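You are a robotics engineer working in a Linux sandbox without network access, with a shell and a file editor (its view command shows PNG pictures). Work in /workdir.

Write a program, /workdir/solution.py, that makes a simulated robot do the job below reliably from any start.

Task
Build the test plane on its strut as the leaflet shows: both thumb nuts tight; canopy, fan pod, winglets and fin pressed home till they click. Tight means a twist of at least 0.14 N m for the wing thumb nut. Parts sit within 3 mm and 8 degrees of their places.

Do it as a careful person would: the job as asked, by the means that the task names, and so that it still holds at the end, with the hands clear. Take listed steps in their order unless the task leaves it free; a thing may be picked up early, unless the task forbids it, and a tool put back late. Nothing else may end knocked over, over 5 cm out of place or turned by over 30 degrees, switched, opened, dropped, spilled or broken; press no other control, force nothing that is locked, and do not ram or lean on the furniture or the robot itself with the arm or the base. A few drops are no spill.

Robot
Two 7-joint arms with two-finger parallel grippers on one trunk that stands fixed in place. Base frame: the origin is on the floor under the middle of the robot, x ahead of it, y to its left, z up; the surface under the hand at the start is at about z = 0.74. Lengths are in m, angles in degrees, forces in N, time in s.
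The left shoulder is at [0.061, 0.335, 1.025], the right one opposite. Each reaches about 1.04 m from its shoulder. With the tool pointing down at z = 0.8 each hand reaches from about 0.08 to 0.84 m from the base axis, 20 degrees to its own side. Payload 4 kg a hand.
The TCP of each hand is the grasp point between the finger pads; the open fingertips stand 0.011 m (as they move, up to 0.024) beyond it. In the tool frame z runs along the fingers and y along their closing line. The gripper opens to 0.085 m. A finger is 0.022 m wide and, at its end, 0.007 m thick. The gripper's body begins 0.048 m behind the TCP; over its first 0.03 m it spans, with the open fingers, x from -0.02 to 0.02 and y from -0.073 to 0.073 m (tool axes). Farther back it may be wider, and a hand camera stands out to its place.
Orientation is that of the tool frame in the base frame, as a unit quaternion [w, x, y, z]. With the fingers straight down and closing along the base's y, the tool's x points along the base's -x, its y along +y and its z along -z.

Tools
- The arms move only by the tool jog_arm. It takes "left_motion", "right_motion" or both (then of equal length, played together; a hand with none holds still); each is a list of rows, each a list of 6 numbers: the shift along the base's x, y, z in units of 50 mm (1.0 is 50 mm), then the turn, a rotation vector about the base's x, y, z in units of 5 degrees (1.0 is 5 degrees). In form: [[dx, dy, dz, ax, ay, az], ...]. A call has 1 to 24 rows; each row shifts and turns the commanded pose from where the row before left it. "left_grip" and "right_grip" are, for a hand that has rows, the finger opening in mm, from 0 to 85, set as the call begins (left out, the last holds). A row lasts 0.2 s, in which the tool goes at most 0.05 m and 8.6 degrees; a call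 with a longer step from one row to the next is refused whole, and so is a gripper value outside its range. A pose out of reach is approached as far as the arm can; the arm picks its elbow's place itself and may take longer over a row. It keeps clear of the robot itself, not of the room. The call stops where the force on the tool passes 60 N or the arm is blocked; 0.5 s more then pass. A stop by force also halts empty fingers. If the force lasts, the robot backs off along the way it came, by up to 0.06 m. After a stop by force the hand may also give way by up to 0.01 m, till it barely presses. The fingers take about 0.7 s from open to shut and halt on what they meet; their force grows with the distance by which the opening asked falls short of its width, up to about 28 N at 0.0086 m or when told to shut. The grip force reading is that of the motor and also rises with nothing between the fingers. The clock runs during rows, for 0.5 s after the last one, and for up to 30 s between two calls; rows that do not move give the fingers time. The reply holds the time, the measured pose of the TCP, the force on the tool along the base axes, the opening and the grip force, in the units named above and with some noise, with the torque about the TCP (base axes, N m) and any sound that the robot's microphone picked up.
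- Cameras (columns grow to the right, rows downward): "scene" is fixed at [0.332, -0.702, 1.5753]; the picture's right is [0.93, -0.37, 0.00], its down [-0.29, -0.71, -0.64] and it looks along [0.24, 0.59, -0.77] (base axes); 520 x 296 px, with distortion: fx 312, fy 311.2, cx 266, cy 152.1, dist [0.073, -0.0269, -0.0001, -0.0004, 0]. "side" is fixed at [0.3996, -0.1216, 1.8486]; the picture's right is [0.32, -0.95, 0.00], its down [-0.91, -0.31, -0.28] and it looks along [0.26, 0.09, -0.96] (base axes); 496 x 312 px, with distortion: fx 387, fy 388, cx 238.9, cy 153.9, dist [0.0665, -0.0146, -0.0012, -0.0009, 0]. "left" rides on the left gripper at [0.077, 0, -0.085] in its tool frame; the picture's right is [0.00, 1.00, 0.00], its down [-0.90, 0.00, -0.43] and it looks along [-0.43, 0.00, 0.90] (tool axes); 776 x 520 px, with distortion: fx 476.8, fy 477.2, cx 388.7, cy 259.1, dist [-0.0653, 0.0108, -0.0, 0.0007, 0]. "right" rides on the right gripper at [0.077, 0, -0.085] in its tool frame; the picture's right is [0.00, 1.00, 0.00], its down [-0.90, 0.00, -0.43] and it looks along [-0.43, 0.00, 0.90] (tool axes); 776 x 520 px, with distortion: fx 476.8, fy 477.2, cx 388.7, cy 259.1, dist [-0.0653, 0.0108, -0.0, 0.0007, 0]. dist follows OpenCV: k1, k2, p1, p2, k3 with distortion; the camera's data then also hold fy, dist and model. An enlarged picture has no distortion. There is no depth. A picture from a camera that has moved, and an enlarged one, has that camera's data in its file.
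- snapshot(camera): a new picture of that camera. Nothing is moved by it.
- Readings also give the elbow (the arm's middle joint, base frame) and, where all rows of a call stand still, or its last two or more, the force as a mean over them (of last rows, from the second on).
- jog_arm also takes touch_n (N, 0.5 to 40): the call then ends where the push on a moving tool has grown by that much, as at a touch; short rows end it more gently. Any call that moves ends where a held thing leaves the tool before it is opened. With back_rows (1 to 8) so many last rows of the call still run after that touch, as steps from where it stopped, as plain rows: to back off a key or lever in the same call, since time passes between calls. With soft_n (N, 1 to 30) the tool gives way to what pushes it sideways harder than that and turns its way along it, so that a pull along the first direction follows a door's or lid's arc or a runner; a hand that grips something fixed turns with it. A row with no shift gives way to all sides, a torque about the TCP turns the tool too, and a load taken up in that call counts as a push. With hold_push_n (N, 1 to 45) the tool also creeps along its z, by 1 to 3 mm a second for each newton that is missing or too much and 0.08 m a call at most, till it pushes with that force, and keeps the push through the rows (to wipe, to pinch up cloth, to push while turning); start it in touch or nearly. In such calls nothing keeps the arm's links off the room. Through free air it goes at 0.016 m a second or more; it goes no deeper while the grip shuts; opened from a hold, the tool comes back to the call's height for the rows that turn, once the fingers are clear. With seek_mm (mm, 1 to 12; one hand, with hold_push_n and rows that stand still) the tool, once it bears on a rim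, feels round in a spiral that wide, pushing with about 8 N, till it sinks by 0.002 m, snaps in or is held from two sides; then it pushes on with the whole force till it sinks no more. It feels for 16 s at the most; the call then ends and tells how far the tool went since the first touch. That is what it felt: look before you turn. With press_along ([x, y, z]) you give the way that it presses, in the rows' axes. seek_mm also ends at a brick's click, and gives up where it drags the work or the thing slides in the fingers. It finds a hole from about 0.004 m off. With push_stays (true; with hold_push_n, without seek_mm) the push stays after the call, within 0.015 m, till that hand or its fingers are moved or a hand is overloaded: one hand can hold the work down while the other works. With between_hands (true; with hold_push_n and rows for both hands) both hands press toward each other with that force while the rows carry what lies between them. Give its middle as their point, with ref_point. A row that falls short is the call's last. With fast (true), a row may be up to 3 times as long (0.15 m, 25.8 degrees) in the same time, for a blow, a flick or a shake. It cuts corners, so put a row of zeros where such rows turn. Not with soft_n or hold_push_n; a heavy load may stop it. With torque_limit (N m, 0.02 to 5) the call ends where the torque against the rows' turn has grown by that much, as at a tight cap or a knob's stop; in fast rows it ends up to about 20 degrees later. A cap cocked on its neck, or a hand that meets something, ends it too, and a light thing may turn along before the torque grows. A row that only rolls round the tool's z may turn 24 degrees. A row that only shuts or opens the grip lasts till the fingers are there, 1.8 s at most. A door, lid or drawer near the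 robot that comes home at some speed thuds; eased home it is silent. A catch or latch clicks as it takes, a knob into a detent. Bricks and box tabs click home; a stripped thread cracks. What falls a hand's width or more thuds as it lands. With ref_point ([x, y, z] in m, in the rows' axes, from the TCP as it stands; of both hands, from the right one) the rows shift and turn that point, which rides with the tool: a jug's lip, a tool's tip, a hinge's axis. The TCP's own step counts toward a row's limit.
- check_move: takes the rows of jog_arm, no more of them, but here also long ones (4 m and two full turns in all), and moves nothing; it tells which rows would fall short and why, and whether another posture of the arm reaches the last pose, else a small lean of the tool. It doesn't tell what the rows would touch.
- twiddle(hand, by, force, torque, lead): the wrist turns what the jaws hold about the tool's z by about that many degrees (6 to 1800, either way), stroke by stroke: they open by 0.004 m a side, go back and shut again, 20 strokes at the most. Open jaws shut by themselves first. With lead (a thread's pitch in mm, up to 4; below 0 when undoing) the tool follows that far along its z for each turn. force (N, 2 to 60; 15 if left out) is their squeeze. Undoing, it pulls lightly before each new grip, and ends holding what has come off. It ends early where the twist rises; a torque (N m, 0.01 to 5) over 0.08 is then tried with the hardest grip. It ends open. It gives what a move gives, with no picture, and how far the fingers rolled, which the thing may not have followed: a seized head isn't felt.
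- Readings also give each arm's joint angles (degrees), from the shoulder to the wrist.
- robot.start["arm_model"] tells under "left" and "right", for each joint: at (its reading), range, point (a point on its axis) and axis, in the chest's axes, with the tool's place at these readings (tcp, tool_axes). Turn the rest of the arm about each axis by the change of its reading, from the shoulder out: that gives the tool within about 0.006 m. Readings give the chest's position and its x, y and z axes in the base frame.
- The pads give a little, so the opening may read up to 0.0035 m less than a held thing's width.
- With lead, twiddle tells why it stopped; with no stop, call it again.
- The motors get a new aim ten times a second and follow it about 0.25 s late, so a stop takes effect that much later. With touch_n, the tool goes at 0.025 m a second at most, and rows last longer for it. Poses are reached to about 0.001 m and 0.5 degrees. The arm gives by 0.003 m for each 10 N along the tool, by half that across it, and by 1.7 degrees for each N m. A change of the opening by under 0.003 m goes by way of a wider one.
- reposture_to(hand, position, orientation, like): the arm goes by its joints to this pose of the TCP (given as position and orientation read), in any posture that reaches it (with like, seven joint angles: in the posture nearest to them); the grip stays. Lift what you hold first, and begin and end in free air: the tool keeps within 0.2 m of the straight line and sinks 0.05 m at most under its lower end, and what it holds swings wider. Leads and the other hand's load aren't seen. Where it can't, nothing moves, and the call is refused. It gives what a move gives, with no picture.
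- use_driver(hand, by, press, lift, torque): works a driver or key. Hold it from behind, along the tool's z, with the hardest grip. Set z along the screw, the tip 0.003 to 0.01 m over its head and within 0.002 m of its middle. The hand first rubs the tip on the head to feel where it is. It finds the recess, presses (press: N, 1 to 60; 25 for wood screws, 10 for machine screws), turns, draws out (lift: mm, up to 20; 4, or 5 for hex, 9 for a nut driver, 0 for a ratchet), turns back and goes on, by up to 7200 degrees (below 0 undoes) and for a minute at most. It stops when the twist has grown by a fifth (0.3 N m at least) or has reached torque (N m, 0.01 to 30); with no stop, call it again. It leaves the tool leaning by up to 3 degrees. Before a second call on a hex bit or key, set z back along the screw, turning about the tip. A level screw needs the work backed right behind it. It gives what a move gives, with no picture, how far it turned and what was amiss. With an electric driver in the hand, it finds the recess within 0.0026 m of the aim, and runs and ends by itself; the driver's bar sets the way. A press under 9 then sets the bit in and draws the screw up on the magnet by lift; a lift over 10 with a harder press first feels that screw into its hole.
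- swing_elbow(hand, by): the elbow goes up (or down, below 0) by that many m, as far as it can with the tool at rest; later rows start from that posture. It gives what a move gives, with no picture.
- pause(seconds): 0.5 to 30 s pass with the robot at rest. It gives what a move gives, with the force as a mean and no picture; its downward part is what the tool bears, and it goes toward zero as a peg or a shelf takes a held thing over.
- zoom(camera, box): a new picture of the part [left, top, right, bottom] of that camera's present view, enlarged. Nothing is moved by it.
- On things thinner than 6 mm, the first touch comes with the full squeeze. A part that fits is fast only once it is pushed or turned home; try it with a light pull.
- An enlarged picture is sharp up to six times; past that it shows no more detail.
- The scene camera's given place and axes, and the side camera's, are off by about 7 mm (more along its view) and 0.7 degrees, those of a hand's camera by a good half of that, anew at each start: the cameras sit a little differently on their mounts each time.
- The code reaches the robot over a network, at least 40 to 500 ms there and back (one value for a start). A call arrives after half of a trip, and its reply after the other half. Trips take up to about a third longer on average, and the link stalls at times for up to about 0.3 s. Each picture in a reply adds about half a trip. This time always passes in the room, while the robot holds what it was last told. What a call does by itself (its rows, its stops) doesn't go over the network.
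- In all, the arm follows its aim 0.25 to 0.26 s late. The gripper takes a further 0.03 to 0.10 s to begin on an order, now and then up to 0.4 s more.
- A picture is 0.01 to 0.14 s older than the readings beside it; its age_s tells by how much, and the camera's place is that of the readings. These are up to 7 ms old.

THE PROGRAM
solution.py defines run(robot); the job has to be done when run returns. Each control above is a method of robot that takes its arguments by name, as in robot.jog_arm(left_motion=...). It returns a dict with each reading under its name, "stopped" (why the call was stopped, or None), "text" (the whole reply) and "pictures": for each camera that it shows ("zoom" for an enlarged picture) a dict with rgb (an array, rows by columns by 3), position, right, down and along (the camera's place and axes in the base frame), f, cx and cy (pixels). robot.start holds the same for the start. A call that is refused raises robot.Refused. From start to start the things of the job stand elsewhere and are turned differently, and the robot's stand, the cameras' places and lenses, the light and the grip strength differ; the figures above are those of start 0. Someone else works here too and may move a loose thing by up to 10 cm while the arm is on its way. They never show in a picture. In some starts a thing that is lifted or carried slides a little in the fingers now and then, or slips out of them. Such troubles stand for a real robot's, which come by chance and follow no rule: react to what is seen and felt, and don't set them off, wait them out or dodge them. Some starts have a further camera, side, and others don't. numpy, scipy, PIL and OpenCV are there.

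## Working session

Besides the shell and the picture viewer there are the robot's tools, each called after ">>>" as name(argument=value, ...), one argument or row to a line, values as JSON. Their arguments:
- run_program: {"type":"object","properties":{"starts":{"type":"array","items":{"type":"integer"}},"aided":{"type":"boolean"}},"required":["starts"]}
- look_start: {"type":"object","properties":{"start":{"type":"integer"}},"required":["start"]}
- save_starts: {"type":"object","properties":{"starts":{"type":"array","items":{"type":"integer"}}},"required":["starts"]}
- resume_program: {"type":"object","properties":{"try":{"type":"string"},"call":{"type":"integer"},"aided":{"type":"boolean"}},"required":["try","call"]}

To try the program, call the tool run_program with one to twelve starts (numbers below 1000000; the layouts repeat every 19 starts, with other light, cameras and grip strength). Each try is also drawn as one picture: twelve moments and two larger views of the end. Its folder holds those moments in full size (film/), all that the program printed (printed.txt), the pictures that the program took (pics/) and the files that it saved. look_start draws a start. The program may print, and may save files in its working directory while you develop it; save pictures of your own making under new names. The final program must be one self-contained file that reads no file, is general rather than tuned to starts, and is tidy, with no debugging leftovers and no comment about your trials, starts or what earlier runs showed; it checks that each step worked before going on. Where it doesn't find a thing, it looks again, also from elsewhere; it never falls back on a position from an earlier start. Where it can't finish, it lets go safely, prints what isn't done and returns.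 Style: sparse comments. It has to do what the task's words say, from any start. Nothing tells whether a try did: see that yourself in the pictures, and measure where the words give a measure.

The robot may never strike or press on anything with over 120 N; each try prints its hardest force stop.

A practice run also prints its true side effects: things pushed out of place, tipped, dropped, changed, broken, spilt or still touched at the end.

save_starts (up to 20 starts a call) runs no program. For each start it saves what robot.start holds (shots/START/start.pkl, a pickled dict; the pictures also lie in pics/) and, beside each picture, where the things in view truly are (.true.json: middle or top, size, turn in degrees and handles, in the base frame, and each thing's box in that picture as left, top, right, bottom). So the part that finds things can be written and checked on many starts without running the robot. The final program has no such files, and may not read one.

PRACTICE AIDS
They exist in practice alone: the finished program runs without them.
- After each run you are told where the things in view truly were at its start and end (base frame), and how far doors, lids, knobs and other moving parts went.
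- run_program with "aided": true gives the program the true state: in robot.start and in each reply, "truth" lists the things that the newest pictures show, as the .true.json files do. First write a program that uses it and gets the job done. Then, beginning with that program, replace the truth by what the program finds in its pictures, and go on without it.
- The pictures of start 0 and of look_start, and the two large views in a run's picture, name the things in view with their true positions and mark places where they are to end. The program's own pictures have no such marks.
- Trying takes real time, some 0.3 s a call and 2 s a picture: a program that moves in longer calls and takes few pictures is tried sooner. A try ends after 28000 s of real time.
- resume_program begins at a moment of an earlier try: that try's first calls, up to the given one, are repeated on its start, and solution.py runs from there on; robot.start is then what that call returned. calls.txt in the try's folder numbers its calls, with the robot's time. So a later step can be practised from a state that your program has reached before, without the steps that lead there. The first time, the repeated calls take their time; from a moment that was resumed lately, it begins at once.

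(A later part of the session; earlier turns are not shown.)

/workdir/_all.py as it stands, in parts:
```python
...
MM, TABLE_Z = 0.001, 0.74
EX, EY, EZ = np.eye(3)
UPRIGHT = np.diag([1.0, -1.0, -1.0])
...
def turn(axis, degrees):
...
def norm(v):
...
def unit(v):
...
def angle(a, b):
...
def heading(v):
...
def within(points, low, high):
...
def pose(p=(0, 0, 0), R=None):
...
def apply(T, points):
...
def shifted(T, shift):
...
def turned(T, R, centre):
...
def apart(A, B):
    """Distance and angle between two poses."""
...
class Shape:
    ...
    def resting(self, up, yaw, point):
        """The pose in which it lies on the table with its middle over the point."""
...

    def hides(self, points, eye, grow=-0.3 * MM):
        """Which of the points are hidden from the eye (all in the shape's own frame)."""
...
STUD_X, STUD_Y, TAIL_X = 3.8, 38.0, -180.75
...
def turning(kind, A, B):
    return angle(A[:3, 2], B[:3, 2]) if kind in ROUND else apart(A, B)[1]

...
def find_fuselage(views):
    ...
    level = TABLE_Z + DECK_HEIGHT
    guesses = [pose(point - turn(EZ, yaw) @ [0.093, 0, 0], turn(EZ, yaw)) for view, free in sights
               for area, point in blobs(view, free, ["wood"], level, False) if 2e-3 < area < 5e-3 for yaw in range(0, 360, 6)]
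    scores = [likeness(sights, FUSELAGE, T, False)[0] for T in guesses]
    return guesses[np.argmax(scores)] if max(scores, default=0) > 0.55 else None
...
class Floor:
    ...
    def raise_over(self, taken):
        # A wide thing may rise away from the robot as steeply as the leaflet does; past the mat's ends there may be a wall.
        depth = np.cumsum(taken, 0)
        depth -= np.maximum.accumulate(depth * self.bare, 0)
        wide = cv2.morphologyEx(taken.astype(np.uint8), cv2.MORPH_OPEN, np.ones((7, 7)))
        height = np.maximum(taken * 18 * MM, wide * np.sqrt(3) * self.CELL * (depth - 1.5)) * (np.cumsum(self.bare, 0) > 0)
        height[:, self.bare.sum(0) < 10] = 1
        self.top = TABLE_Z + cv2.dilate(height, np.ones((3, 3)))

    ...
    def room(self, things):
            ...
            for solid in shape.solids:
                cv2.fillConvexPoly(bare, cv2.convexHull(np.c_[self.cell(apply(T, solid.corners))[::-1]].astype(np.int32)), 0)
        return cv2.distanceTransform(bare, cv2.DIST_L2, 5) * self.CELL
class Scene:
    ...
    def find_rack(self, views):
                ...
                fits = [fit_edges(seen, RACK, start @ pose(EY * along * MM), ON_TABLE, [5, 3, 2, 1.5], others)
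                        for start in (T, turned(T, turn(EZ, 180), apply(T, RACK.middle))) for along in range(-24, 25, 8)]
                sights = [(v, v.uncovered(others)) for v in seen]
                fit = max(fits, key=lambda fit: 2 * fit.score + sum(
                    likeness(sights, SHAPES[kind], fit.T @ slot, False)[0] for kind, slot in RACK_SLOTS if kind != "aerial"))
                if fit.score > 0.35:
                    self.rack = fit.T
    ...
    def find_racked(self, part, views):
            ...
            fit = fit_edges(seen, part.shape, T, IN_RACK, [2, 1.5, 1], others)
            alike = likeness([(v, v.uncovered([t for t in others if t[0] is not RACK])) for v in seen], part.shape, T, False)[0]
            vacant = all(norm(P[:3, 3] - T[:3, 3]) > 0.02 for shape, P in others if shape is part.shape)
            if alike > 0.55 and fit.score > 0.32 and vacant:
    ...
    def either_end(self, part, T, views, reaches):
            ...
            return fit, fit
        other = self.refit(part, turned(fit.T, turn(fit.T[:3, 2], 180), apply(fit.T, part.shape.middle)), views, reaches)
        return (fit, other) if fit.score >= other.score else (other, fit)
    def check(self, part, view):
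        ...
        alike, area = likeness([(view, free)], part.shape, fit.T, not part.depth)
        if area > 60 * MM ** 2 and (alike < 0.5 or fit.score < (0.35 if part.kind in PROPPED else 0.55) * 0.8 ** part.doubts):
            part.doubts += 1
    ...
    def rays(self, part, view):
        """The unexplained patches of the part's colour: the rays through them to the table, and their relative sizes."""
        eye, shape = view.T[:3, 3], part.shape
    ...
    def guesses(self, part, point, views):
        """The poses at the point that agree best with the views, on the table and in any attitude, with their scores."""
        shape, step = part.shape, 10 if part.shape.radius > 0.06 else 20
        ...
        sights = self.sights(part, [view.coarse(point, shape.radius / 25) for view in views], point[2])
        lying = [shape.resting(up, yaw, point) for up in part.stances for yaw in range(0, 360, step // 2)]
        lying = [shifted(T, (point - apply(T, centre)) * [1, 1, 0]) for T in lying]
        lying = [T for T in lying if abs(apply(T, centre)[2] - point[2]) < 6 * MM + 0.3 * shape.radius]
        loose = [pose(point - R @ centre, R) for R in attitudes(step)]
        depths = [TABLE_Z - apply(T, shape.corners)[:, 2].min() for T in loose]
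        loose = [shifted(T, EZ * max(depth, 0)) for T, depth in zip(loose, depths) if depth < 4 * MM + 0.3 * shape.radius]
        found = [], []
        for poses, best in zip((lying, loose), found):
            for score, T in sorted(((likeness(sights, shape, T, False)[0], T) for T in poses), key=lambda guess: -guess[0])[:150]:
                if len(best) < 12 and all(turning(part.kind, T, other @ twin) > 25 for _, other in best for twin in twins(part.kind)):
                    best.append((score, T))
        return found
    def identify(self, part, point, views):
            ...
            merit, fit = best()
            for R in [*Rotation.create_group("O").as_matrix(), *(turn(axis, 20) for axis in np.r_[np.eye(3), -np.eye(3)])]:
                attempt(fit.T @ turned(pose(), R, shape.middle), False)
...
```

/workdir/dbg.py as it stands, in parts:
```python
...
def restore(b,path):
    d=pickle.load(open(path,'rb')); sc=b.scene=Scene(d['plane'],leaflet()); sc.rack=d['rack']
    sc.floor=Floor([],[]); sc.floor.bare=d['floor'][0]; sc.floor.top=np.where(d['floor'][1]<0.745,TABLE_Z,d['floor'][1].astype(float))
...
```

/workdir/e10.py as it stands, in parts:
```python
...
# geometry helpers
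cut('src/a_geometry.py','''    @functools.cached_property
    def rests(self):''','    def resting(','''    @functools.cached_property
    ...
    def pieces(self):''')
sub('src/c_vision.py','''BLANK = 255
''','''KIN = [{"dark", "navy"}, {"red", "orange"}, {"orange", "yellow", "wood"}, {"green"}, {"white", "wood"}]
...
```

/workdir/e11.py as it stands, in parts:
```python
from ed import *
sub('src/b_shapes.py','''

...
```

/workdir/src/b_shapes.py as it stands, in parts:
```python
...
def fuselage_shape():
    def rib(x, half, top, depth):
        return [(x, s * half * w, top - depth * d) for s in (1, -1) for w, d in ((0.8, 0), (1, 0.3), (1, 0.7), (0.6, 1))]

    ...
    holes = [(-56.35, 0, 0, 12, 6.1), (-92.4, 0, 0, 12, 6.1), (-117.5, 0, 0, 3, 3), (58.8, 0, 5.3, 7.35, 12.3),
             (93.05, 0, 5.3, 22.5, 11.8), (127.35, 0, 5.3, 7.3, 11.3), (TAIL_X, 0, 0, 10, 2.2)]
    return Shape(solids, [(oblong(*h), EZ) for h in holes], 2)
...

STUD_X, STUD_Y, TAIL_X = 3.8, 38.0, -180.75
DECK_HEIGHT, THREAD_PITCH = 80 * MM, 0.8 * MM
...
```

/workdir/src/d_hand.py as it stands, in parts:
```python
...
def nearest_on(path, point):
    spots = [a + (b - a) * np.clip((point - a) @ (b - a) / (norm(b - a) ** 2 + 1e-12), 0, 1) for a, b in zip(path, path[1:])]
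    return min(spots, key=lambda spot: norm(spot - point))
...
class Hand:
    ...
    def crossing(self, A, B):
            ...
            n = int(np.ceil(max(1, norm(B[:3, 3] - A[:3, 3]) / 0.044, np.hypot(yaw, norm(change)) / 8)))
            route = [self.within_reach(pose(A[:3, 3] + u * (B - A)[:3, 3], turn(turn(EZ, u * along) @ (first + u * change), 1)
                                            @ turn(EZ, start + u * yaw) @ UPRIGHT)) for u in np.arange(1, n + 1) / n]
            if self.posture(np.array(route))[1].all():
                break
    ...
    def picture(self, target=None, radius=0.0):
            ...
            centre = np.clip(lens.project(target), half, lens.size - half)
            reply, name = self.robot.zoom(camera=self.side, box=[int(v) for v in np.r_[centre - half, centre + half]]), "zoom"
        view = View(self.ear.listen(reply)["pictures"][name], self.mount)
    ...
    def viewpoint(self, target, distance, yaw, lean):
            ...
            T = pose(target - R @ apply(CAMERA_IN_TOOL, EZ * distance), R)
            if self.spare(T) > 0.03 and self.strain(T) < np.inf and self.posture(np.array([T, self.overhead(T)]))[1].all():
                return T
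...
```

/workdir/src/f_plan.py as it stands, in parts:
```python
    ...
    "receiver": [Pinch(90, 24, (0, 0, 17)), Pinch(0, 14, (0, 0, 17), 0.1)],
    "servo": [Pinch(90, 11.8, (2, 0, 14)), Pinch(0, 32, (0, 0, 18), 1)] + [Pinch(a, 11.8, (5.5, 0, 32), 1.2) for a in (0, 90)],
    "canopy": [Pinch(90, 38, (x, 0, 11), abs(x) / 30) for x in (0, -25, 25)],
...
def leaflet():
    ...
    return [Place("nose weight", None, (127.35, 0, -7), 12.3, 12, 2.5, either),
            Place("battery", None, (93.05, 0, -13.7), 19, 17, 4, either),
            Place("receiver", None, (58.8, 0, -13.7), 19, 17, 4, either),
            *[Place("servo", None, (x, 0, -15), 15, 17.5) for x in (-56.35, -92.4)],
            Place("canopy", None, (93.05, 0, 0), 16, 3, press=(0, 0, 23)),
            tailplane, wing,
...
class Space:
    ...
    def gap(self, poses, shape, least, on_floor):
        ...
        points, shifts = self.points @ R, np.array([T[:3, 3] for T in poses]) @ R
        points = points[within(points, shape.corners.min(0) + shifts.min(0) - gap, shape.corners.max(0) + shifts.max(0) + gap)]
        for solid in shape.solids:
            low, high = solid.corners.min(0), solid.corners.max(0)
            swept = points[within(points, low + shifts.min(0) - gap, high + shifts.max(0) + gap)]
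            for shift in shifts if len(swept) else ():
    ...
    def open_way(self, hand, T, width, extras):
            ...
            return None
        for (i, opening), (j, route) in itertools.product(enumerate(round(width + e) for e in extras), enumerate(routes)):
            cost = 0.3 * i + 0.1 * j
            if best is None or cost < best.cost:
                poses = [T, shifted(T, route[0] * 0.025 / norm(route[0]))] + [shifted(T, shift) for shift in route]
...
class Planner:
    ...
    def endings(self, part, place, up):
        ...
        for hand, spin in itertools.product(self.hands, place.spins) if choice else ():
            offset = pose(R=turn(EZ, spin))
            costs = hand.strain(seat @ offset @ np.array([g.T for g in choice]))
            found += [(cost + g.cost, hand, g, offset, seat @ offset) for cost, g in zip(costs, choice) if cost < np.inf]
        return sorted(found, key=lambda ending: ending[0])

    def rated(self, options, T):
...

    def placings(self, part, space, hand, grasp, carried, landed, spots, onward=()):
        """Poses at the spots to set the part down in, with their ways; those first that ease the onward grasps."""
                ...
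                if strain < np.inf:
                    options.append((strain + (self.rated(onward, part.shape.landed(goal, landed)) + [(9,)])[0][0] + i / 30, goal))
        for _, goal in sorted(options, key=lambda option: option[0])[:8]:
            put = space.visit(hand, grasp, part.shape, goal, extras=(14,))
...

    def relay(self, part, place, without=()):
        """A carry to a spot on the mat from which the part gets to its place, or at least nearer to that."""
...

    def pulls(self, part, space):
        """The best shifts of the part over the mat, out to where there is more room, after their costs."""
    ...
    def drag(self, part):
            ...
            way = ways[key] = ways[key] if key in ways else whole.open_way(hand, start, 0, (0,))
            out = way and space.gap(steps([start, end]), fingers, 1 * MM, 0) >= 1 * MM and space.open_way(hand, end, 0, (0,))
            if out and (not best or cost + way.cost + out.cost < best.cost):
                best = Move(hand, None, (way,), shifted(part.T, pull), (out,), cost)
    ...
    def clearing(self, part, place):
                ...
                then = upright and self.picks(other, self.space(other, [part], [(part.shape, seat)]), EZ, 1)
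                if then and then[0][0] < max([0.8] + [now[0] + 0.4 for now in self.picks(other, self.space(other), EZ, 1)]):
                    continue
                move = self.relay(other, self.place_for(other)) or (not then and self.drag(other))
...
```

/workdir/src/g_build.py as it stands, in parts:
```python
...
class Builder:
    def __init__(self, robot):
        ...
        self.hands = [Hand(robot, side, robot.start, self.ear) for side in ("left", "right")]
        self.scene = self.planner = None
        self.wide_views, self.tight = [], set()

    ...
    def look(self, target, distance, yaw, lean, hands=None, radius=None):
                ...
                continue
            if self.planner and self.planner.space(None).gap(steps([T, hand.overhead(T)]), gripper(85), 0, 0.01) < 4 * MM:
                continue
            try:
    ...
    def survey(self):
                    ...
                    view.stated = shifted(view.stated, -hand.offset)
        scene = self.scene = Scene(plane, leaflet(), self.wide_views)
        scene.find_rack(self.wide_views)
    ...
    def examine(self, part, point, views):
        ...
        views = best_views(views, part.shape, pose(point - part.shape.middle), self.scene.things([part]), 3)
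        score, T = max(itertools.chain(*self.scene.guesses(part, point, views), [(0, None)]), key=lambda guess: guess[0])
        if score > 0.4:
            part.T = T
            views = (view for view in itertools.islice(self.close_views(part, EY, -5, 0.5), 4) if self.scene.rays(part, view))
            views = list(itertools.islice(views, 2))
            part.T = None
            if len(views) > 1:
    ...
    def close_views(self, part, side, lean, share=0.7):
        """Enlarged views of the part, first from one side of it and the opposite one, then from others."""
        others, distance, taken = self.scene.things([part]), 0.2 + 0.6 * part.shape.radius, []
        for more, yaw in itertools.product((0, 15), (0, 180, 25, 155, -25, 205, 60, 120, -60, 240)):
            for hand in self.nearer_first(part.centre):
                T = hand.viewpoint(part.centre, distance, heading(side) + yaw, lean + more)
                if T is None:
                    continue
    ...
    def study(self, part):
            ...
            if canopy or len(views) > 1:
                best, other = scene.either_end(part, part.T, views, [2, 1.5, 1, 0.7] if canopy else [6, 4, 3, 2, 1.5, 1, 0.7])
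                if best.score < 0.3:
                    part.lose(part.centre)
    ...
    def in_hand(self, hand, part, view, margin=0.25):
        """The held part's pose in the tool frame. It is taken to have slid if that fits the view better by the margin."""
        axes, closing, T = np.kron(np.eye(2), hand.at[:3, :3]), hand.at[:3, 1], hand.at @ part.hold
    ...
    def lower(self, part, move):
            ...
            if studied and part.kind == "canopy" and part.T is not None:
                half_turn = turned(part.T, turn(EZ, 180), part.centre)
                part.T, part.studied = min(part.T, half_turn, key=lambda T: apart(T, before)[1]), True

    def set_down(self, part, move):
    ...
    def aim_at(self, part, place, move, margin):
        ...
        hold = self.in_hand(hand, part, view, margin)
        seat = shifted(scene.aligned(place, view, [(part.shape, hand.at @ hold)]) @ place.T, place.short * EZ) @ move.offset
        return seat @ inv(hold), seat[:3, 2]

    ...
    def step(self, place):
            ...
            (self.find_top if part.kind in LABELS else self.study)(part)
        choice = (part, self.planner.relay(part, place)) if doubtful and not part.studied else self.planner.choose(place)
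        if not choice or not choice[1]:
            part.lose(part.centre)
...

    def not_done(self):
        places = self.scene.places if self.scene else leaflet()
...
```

```bash
cd /workdir; cat > e1.py <<'EOF'
from ed import *
A,B,C,D,E,F,G=['src/'+n+'.py' for n in('a_geometry','b_shapes','c_vision','d_hand','e_scene','f_plan','g_build')]
sub(B,'''        return [(x, s * half * w, top - depth * d) for s in (1, -1) for w, d in ((0.8, 0), (1, 0.3), (1, 0.7), (0.6, 1))]''',
'''        section = (0.8, 0), (1, 0.3), (1, 0.7), (0.6, 1)
        return [(x, s * half * w, top - depth * d) for s in (1, -1) for w, d in section]''')
sub(D,'''    spots = [a + (b - a) * np.clip((point - a) @ (b - a) / (norm(b - a) ** 2 + 1e-12), 0, 1) for a, b in zip(path, path[1:])]''',
'''    spots = [a + unit(b - a) * np.clip((point - a) @ unit(b - a), 0, norm(b - a)) for a, b in zip(path, path[1:])]''')
sub(D,'''            route = [self.within_reach(pose(A[:3, 3] + u * (B - A)[:3, 3], turn(turn(EZ, u * along) @ (first + u * change), 1)
                                            @ turn(EZ, start + u * yaw) @ UPRIGHT)) for u in np.arange(1, n + 1) / n]
''','''            route = []
            for u in np.arange(1, n + 1) / n:
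                R = turn(turn(EZ, u * along) @ (first + u * change), 1) @ turn(EZ, start + u * yaw) @ UPRIGHT
                route.append(self.within_reach(pose(A[:3, 3] + u * (B - A)[:3, 3], R)))
''')
sub(D,'''            reply, name = self.robot.zoom(camera=self.side, box=[int(v) for v in np.r_[centre - half, centre + half]]), "zoom"''',
'''            frame = [int(v) for v in np.r_[centre - half, centre + half]]
            reply, name = self.robot.zoom(camera=self.side, box=frame), "zoom"''')
sub(D,'''            if self.spare(T) > 0.03 and self.strain(T) < np.inf and self.posture(np.array([T, self.overhead(T)]))[1].all():''',
'''            usual = self.posture(np.array([T, self.overhead(T)]))[1].all()
            if usual and self.spare(T) > 0.03 and self.strain(T) < np.inf:''')
sub(E,'''    guesses = [pose(point - turn(EZ, yaw) @ [0.093, 0, 0], turn(EZ, yaw)) for view, free in sights
               for area, point in blobs(view, free, ["wood"], level, False) if 2e-3 < area < 5e-3 for yaw in range(0, 360, 6)]
''','''    trays = [point for sight in sights for area, point in blobs(*sight, ["wood"], level, False) if 2e-3 < area < 5e-3]
    guesses = [pose(point, turn(EZ, yaw)) @ pose(-TRAY_X * MM * EX) for point in trays for yaw in range(0, 360, 6)]
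''')
sub(B,'STUD_X, STUD_Y, TAIL_X = 3.8, 38.0, -180.75','STUD_X, STUD_Y, TAIL_X, TRAY_X = 3.8, 38.0, -180.75, 93.05')
sub(B,'(93.05, 0, 5.3, 22.5, 11.8)','(TRAY_X, 0, 5.3, 22.5, 11.8)')
sub(F,'(93.05, 0, -13.7)','(TRAY_X, 0, -13.7)')
sub(F,'(93.05, 0, 0)','(TRAY_X, 0, 0)')
sub(E,'''        # A wide thing may rise away from the robot as steeply as the leaflet does; past the mat's ends there may be a wall.
''','''        # A wide thing may rise as steeply as the leaflet does; past the mat's ends there may be a wall.
''')
sub(E,'''        height = np.maximum(taken * 18 * MM, wide * np.sqrt(3) * self.CELL * (depth - 1.5)) * (np.cumsum(self.bare, 0) > 0)
''','''        height = np.maximum(taken * 18 * MM, wide * np.sqrt(3) * self.CELL * (depth - 1.5))
        height *= np.cumsum(self.bare, 0) > 0
''')
sub(E,'''                cv2.fillConvexPoly(bare, cv2.convexHull(np.c_[self.cell(apply(T, solid.corners))[::-1]].astype(np.int32)), 0)''',
'''                corners = np.c_[self.cell(apply(T, solid.corners))[::-1]].astype(np.int32)
                cv2.fillConvexPoly(bare, cv2.convexHull(corners), 0)''')
sub(E,'''                        for start in (T, turned(T, turn(EZ, 180), apply(T, RACK.middle))) for along in range(-24, 25, 8)]
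                sights = [(v, v.uncovered(others)) for v in seen]
                fit = max(fits, key=lambda fit: 2 * fit.score + sum(
                    likeness(sights, SHAPES[kind], fit.T @ slot, False)[0] for kind, slot in RACK_SLOTS if kind != "aerial"))
''','''                        for start in (T, RACK.reversed(T)) for along in range(-24, 25, 8)]
                sights = [(v, v.uncovered(others)) for v in seen]
                plates = [(SHAPES[kind], slot) for kind, slot in RACK_SLOTS if kind in PLATES]
                fit = max(fits, key=lambda fit: 2 * fit.score + sum(
                    likeness(sights, shape, fit.T @ slot, False)[0] for shape, slot in plates))
''')
sub(A,'''    def hides(self, points''','''    def reversed(self, T):
        """The pose after a half turn about its own upright axis."""
        return T @ turned(pose(), turn(EZ, 180), self.middle)

    def hides(self, points''')
sub(E,'''            alike = likeness([(v, v.uncovered([t for t in others if t[0] is not RACK])) for v in seen], part.shape, T, False)[0]
''','''            covers = [thing for thing in others if thing[0] is not RACK]
            alike = likeness([(v, v.uncovered(covers)) for v in seen], part.shape, T, False)[0]
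''')
sub(E,'''turned(fit.T, turn(fit.T[:3, 2], 180), apply(fit.T, part.shape.middle)), views''','''part.shape.reversed(fit.T), views''')
sub(G,'''                half_turn = turned(part.T, turn(EZ, 180), part.centre)
                part.T, part.studied = min(part.T, half_turn, key=lambda T: apart(T, before)[1]), True
''','''                part.T = min(part.T, part.shape.reversed(part.T), key=lambda T: apart(T, before)[1])
                part.studied = True
''')
sub(E,'''        if area > 60 * MM ** 2 and (alike < 0.5 or fit.score < (0.35 if part.kind in PROPPED else 0.55) * 0.8 ** part.doubts):''',
'''        least = (0.35 if part.kind in PROPPED else 0.55) * 0.8 ** part.doubts
        if area > 60 * MM ** 2 and (alike < 0.5 or fit.score < least):''')
sub(E,'''"""The unexplained patches of the part's colour: the rays through them to the table, and their relative sizes."""''',
'''"""The rays to the table through unexplained patches of the part's colour, with their relative sizes."""''')
sub(E,'''"""The poses at the point that agree best with the views, on the table and in any attitude, with their scores."""''',
'''"""The poses at the point that agree best with the views, after their scores: lying, and in any attitude."""''')
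sub(E,'''        lying = [shape.resting(up, yaw, point) for up in part.stances for yaw in range(0, 360, step // 2)]''',
'''        play = 4 * MM + 0.3 * shape.radius
        lying = [shape.resting(up, yaw, point) for up in part.stances for yaw in range(0, 360, step // 2)]''')
sub(E,'''< 6 * MM + 0.3 * shape.radius]''','''< play + 2 * MM]''')
sub(E,'''if depth < 4 * MM + 0.3 * shape.radius]''','''if depth < play]''')
sub(E,'''            for score, T in sorted(((likeness(sights, shape, T, False)[0], T) for T in poses), key=lambda guess: -guess[0])[:150]:
                if len(best) < 12 and all(turning(part.kind, T, other @ twin) > 25 for _, other in best for twin in twins(part.kind)):
''','''            rated = [(likeness(sights, shape, T, False)[0], T) for T in poses]
            for score, T in sorted(rated, key=lambda guess: -guess[0])[:150]:
                if len(best) < 12 and all(turning(part.kind, T, other) > 25 for _, other in best):
''')
sub(E,'''    return angle(A[:3, 2], B[:3, 2]) if kind in ROUND else apart(A, B)[1]''',
'''    """By how much the part's outline differs in attitude between two poses."""
    return angle(A[:3, 2], B[:3, 2]) if kind in ROUND else min(apart(A, B @ twin)[1] for twin in twins(kind))''')
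sub(E,'''            for R in [*Rotation.create_group("O").as_matrix(), *(turn(axis, 20) for axis in np.r_[np.eye(3), -np.eye(3)])]:''',
'''            nudges = [turn(axis, degrees) for degrees in (20, -20) for axis in np.eye(3)]
            for R in [*Rotation.create_group("O").as_matrix(), *nudges]:''')
sub(F,'''    "servo": [Pinch(90, 11.8, (2, 0, 14)), Pinch(0, 32, (0, 0, 18), 1)] + [Pinch(a, 11.8, (5.5, 0, 32), 1.2) for a in (0, 90)],''',
'''    "servo": [Pinch(90, 11.8, (2, 0, 14)), Pinch(0, 32, (0, 0, 18), 1),
              Pinch(0, 11.8, (5.5, 0, 32), 1.2), Pinch(90, 11.8, (5.5, 0, 32), 1.2)],''')
sub(F,'''        points = points[within(points, shape.corners.min(0) + shifts.min(0) - gap, shape.corners.max(0) + shifts.max(0) + gap)]
''','''        first, last = shifts.min(0), shifts.max(0)
        points = points[within(points, shape.corners.min(0) + first - gap, shape.corners.max(0) + last + gap)]
''')
sub(F,'low + shifts.min(0) - gap, high + shifts.max(0) + gap','low + first - gap, high + last + gap')
sub(F,'''        for (i, opening), (j, route) in itertools.product(enumerate(round(width + e) for e in extras), enumerate(routes)):
            cost = 0.3 * i + 0.1 * j
''','''        for (i, extra), (j, route) in itertools.product(enumerate(extras), enumerate(routes)):
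            cost, opening = 0.3 * i + 0.1 * j, round(width + extra)
''')
sub(F,'''            offset = pose(R=turn(EZ, spin))
            costs = hand.strain(seat @ offset @ np.array([g.T for g in choice]))
            found += [(cost + g.cost, hand, g, offset, seat @ offset) for cost, g in zip(costs, choice) if cost < np.inf]
''','''            offset = pose(R=turn(EZ, spin))
            goal = seat @ offset
            costs = hand.strain(goal @ np.array([g.T for g in choice]))
            found += [(cost + g.cost, hand, g, offset, goal) for cost, g in zip(costs, choice) if cost < np.inf]
''')
sub(F,'''                    options.append((strain + (self.rated(onward, part.shape.landed(goal, landed)) + [(9,)])[0][0] + i / 30, goal))
''','''                    later = self.rated(onward, part.shape.landed(goal, landed))
                    options.append((strain + (later[0][0] if later else 9) + i / 30, goal))
''')
s=open(F).read(); i=s.index('    def relay('); j=s.index('    def pulls(')
s=s[:i]+'''    def turn_costs(self, part, T, space, turns, spots):
        """The costs of those among the easiest turnings of the part, from T, for which there is room."""
        for cost, hand, grasp, up, landed in self.rated(turns, T)[:6]:
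            if space.visit(hand, grasp, part.shape, T):
                if any(self.placings(part, space, hand, grasp, up, landed, spots[hand], ())):
                    yield cost

    def relay(self, part, place, without=()):
        """A carry to a spot on the mat from which the part gets to its place, or at least nearer to that."""
        space, later = self.space(part, without), self.space(part, without, self.scene.planned(place))
        lying, fallback, towards = part.T[2, :3], None, np.r_[0.5, self.scene.seat(place)[1, 3] / 2, TABLE_Z]
        spots = {hand: list(self.spots(part, hand, towards)) for hand in self.hands}
        # Shifting a fallen part as it lies is the last resort, but comes first off the plane or after a miss.
        ways, plain_first = stands(part.kind, lying), part.missed != (part.T[2, 3] > TABLE_Z + 0.07)
        if angle(lying, EZ) > 30:
            ways.insert(0 if plain_first else len(ways), (lying, max(part.stances, key=lambda up: up @ lying)))
        for up, landed in ways:
            picks = [] if fallback and (plain_first or up is lying) else self.picks(part, space, up)
            endings = picks and self.endings(part, place, landed)
            turns = [(3 + g.cost, hand, g, *stand) for stand in stands(part.kind, landed) if picks and landed is not EZ
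                     for g in grasps(part, [landed, stand[0]]) for hand in self.hands]
            for onward, (cost, hand, grasp, pick) in itertools.product(filter(None, (endings[:60], turns)), picks):
                carried = up if grasp.square else lying
                for goal, put in self.placings(part, space, hand, grasp, carried, landed, spots[hand], onward):
                    move = Move(hand, grasp, pick, goal, put, cost - pick[0].cost - pick[1].cost)
                    move.landing = part.shape.landed(goal, landed)
                    if onward is turns:
                        more = next(self.turn_costs(part, move.landing, later, turns, spots), None)
                    else:
                        last = self.direct(part, move.landing, place, later, endings)
                        more = last and last.cost
                    if more is not None:
                        move.cost += more
                        return move
                    if angle(lying, landed) > 30 or norm(goal[:3, 3] - part.T[:3, 3]) > 0.1:
                        fallback = fallback or move
        if fallback:
            fallback.cost += 9
        return fallback

'''+s[j:]
open(F,'w').write(s)
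sub(F,'landed, spots, onward=()):','landed, spots, onward):')
sub(F,'''            out = way and space.gap(steps([start, end]), fingers, 1 * MM, 0) >= 1 * MM and space.open_way(hand, end, 0, (0,))
''','''            free = way and space.gap(steps([start, end]), fingers, 1 * MM, 0) >= 1 * MM
            out = free and space.open_way(hand, end, 0, (0,))
''')
sub(F,'''                if then and then[0][0] < max([0.8] + [now[0] + 0.4 for now in self.picks(other, self.space(other), EZ, 1)]):
''','''                now = then and self.picks(other, self.space(other), EZ, 1)
                if then and then[0][0] < max([0.8] + [pick[0] + 0.4 for pick in now]):
''')
sub(G,'''            if self.planner and self.planner.space(None).gap(steps([T, hand.overhead(T)]), gripper(85), 0, 0.01) < 4 * MM:
''','''            way = steps([T, hand.overhead(T)])
            if self.planner and self.planner.space(None).gap(way, gripper(85), 0, 0.01) < 4 * MM:
''')
sub(G,'''        score, T = max(itertools.chain(*self.scene.guesses(part, point, views), [(0, None)]), key=lambda guess: guess[0])
''','''        lying, loose = self.scene.guesses(part, point, views)
        score, T = max(lying + loose, key=lambda guess: guess[0], default=(0, None))
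''')
sub(G,'''            views = (view for view in itertools.islice(self.close_views(part, EY, -5, 0.5), 4) if self.scene.rays(part, view))
            views = list(itertools.islice(views, 2))
''','''            views = itertools.islice(self.close_views(part, EY, -5, 0.5), 4)
            views = list(itertools.islice((view for view in views if self.scene.rays(part, view)), 2))
''')
sub(G,'''        others, distance, taken = self.scene.things([part]), 0.2 + 0.6 * part.shape.radius, []
        for more, yaw in itertools.product((0, 15), (0, 180, 25, 155, -25, 205, 60, 120, -60, 240)):
            for hand in self.nearer_first(part.centre):
                T = hand.viewpoint(part.centre, distance, heading(side) + yaw, lean + more)
''','''        others, taken = self.scene.things([part]), []
        for more, yaw in itertools.product((0, 15), (0, 180, 25, 155, -25, 205, 60, 120, -60, 240)):
            outlook = part.centre, 0.2 + 0.6 * part.shape.radius, heading(side) + yaw, lean + more
            for hand in self.nearer_first(part.centre):
                T = hand.viewpoint(*outlook)
''')
sub(G,'''                if open_ and all(angle(lens.T[:3, 2], view.T[:3, 2]) > 25 for view in taken) and \\
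                        shown_share(lens, part.shape, part.T, others) > share:
                    view = self.look(part.centre, distance, heading(side) + yaw, lean + more, [hand], part.shape.radius + 0.01)
''','''                new = all(angle(lens.T[:3, 2], view.T[:3, 2]) > 25 for view in taken)
                if open_ and new and shown_share(lens, part.shape, part.T, others) > share:
                    view = self.look(*outlook, [hand], part.shape.radius + 0.01)
''')
sub(G,'''                best, other = scene.either_end(part, part.T, views, [2, 1.5, 1, 0.7] if canopy else [6, 4, 3, 2, 1.5, 1, 0.7])
''','''                best, other = scene.either_end(part, part.T, views, [6, 4, 3] * (not canopy) + [2, 1.5, 1, 0.7])
''')
sub(G,'''"""The held part's pose in the tool frame. It is taken to have slid if that fits the view better by the margin."""''',
'''"""The held part's pose in the tool frame. It counts as slid if that fits the view better by the margin."""''')
sub(G,'''        seat = shifted(scene.aligned(place, view, [(part.shape, hand.at @ hold)]) @ place.T, place.short * EZ) @ move.offset
''','''        base = scene.aligned(place, view, [(part.shape, hand.at @ hold)])
        seat = shifted(base @ place.T, place.short * EZ) @ move.offset
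''')
sub(G,'''        choice = (part, self.planner.relay(part, place)) if doubtful and not part.studied else self.planner.choose(place)
''','''        unsure = doubtful and not part.studied
        choice = (part, self.planner.relay(part, place)) if unsure else self.planner.choose(place)
''')
s=open(G).read(); i=s.index('    def not_done(')
s=s[:i]+'''    def withdraw(self):
        for hand in self.hands:
            try:
                if hand.holding:
                    self.let_go(hand)
                if hand.at[2, 3] < TRAVEL_Z + 0.05:
                    hand.travel([hand.home])
            except Trouble as trouble:
                print("Not withdrawn:", trouble)

    def not_done(self):
        filled = self.scene.filled if self.scene else ()
        loose = [place for place in self.places if place.kind == "thumb nut" and place not in self.tight]
        return ([f"{place.kind} not mounted" for place in self.places if place not in filled]
                + ["thumb nut not tight"] * len(loose))


def run(robot):
    builder = Builder(robot)
    try:
        builder.survey()
        builder.build()
    except Exception as error:
        print(f"Giving up: {error!r}")
    builder.withdraw()
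    print("Not done: " + ", ".join(builder.not_done()) if builder.not_done() else "The test plane is built.")
'''
open(G,'w').write(s)
sub(G,'''        self.scene = self.planner = None
''','''        self.places, self.scene, self.planner = leaflet(), None, None
''')
sub(G,'Scene(plane, leaflet(), self.wide_views)','Scene(plane, self.places, self.wide_views)')
sub('dbg.py',"Scene(d['plane'],leaflet())","Scene(d['plane'],b.places)")
EOF
python3 e1.py; python3 unused.py | head -12; grep -n "holding" src/*.py
```

```text
unused def run
Counter({110: 115, 120: 5})
['# ---------------------------------------------------------------- geometry', '# ------------------------------------------------- the kit, in mm, x forward', '# Only these marks tell the top of a brick from its bottom.', '# ---------------------------------------------------------------- the hand', '# ------------------------------------------------------------------ vision', '# Log ratios red/green and green/blue against the mat, with their spreads.', '# Glare makes yellow look as pale as wood.', '# ------------------------------------------------------------------ motion', '# ------------------------------------------------------------------- scene', "# A wide thing may rise as steeply as the leaflet does; past the mat's ends there may be a wall.", '# ---------------------------------------------------------------- planning', "# The closing direction (degrees from the part's x) and its roll, the width, the middle of the grip, and a cost.", '# By how many degrees the closing line may be rolled and turned off a pinch when a part is only shifted.', '# What may point up as a fallen part is set down on its way to standing upright, and once it has come to rest.', '# Shifting a fallen part as it lies is the last resort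, but comes first off the plane or after a miss.', '# ---------------------------------------------------------------- the job', '# Looking', '# Handling', '# Held by its edges, a plate settles along their wedge and turns in its own plane.']
src/d_hand.py:57:        self.failed, self.holding = [], False
src/d_hand.py:131:                options[self.side + "_grip"], self.holding = float(np.clip(grip, 0, 85)), grip == 0
src/g_build.py:417:                if hand.holding:
src/g_build.py:422:            if hand.holding:
src/g_build.py:426:                part.fell, hand.holding = True, False
src/g_build.py:541:                if hand.holding:
```

```bash
cd /workdir; sed -i 's/def reversed(self, T)/def end_for_end(self, T)/; s/\.reversed(/.end_for_end(/g' src/*.py; cat >> dbg.py <<'EOF'
def _traced(f):
    def g(*a):
        try: return f(*a)
        except Trouble: raise
        except Exception: log('!! CRASH',traceback.format_exc()); raise
    return g
Builder.build=_traced(Builder.build); Builder.survey=_traced(Builder.survey)
EOF
./mk.sh None None; python3 t7.py; cat allplan.sh; (time bash allplan.sh) 2>&1 | cut -c1-220 | tail -45
```

```text
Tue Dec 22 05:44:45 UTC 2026
thumb nut [690.59 135.7  839.17] ypr [ 89.28 -13.92 180.  ]
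thumb nut l>relay w20 12/12 c9.4 cost 9.40 [690.59 135.7  839.17] ypr [ 89.28 -13.92 180.  ] -> [401.21 139.3  753.63] ypr [150.   -13.92 180.  ]
thumb nut l>relay w20 30/60 c3.2 cost 3.17 [400.  140.  751.6] ypr [150.  -0. 180.] -> [400.   145.8  749.85] ypr [  0. -30.  90.]
thumb nut r w20 45/45 c2.0 cost 1.97 [400.   145.8  749.85] ypr [  0. -30.  90.] -> [662.67 144.47 833.92] ypr [120.   0.   0.]
python3 -c "import dev"
timeout 560 python3 sim_plan.py 0,1,2,3,4,5,6,7,8 > /tmp/a.txt 2>&1 &
timeout 560 python3 sim_plan.py 9,10,11,12,13,14,15,16,17,18 > /tmp/b.txt 2>&1; wait; cat /tmp/a.txt /tmp/b.txt
0 10s servo r>relay w12 30/30 c1.2 | fan pod r>relay w50 0/0 c1.3 skew | tailplane r w40 15/15 c1.6 | winglet r w22 27/27 c1.8
1 10s receiver r>relay w23 0/0 c1.5 skew | tailplane l w40 20/20 c1.7 | fan pod r>relay w30 0/0 c0.0 | thumb nut r>relay w20 15/15 c0.5 | winglet r w22 27/27 c1.8
2 18s canopy l>relay w38 14/14 c1.9 skew | tailplane DRAG | tailplane DRAG | tailplane DRAG | tailplane DRAG | tailplane DRAG | tailplane DRAG | thumb nut l>relay w20 20/20 c2.1 skew
3 8s thumb nut l>relay w20 0/0 c0.0 | winglet r w4 35/35 c1.6
4 10s receiver r w24 35/35 c1.9 | servo r>relay w32 10/10 c1.5 | tailplane l>relay w40 0/0 c0.6 | thumb nut r>relay w20 0/0 c0.0 | fan pod r>relay w30 0/0 c0.1
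5 6s nose weight r>relay w22 10/10 c1.0* | battery r>relay w44 10/10 c0.8 | receiver r>relay w14 5/5 c0.6 | winglet r w22 30/30 c2.0
6 5s tailplane l>relay w40 0/0 c0.6 | winglet r w22 27/27 c1.8
7 14s servo r>relay w12 40/40 c1.9* | tailplane l>relay w40 15/15 c0.5 | thumb nut r>relay w20 0/0 c0.0 | winglet r w22 25/25 c1.8
8 4s nose weight r>relay w24 30/30 c2.3 skew | TAILPLANE FAIL | winglet l w4 30/30 c1.7
9 5s nose weight r>relay w22 0/0 c0.2
10 13s winglet l w4 30/30 c1.7
11 6s fan pod r>relay w30 10/10 c0.3 | winglet l w4 30/30 c1.7
12 3s battery r w23 30/30 c1.5 | winglet r w22 30/30 c2.0
13 9s thumb nut r>relay w20 0/0 c0.0
14 7s battery r>relay w44 15/15 c2.2* | receiver r>relay w14 0/0 c0.4 | winglet r w4 35/35 c1.6
15 8s servo r>relay w32 15/15 c1.7 | thumb nut r>relay w20 0/0 c0.4 | winglet r w22 27/27 c1.8 | fan pod r>relay w41 15/15 c0.8
16 15s servo r>relay w11 14/14 c4.3 skew | fan pod r>relay w35 10/10 c1.3 skew | winglet r w22 27/27 c1.8
17 3s winglet r w22 27/27 c1.8
18 8s thumb nut l>relay w20 0/0 c0.0 | winglet l w4 30/30 c1.7

real	1m26.709s
user	2m38.618s
sys	0m0.856s
```

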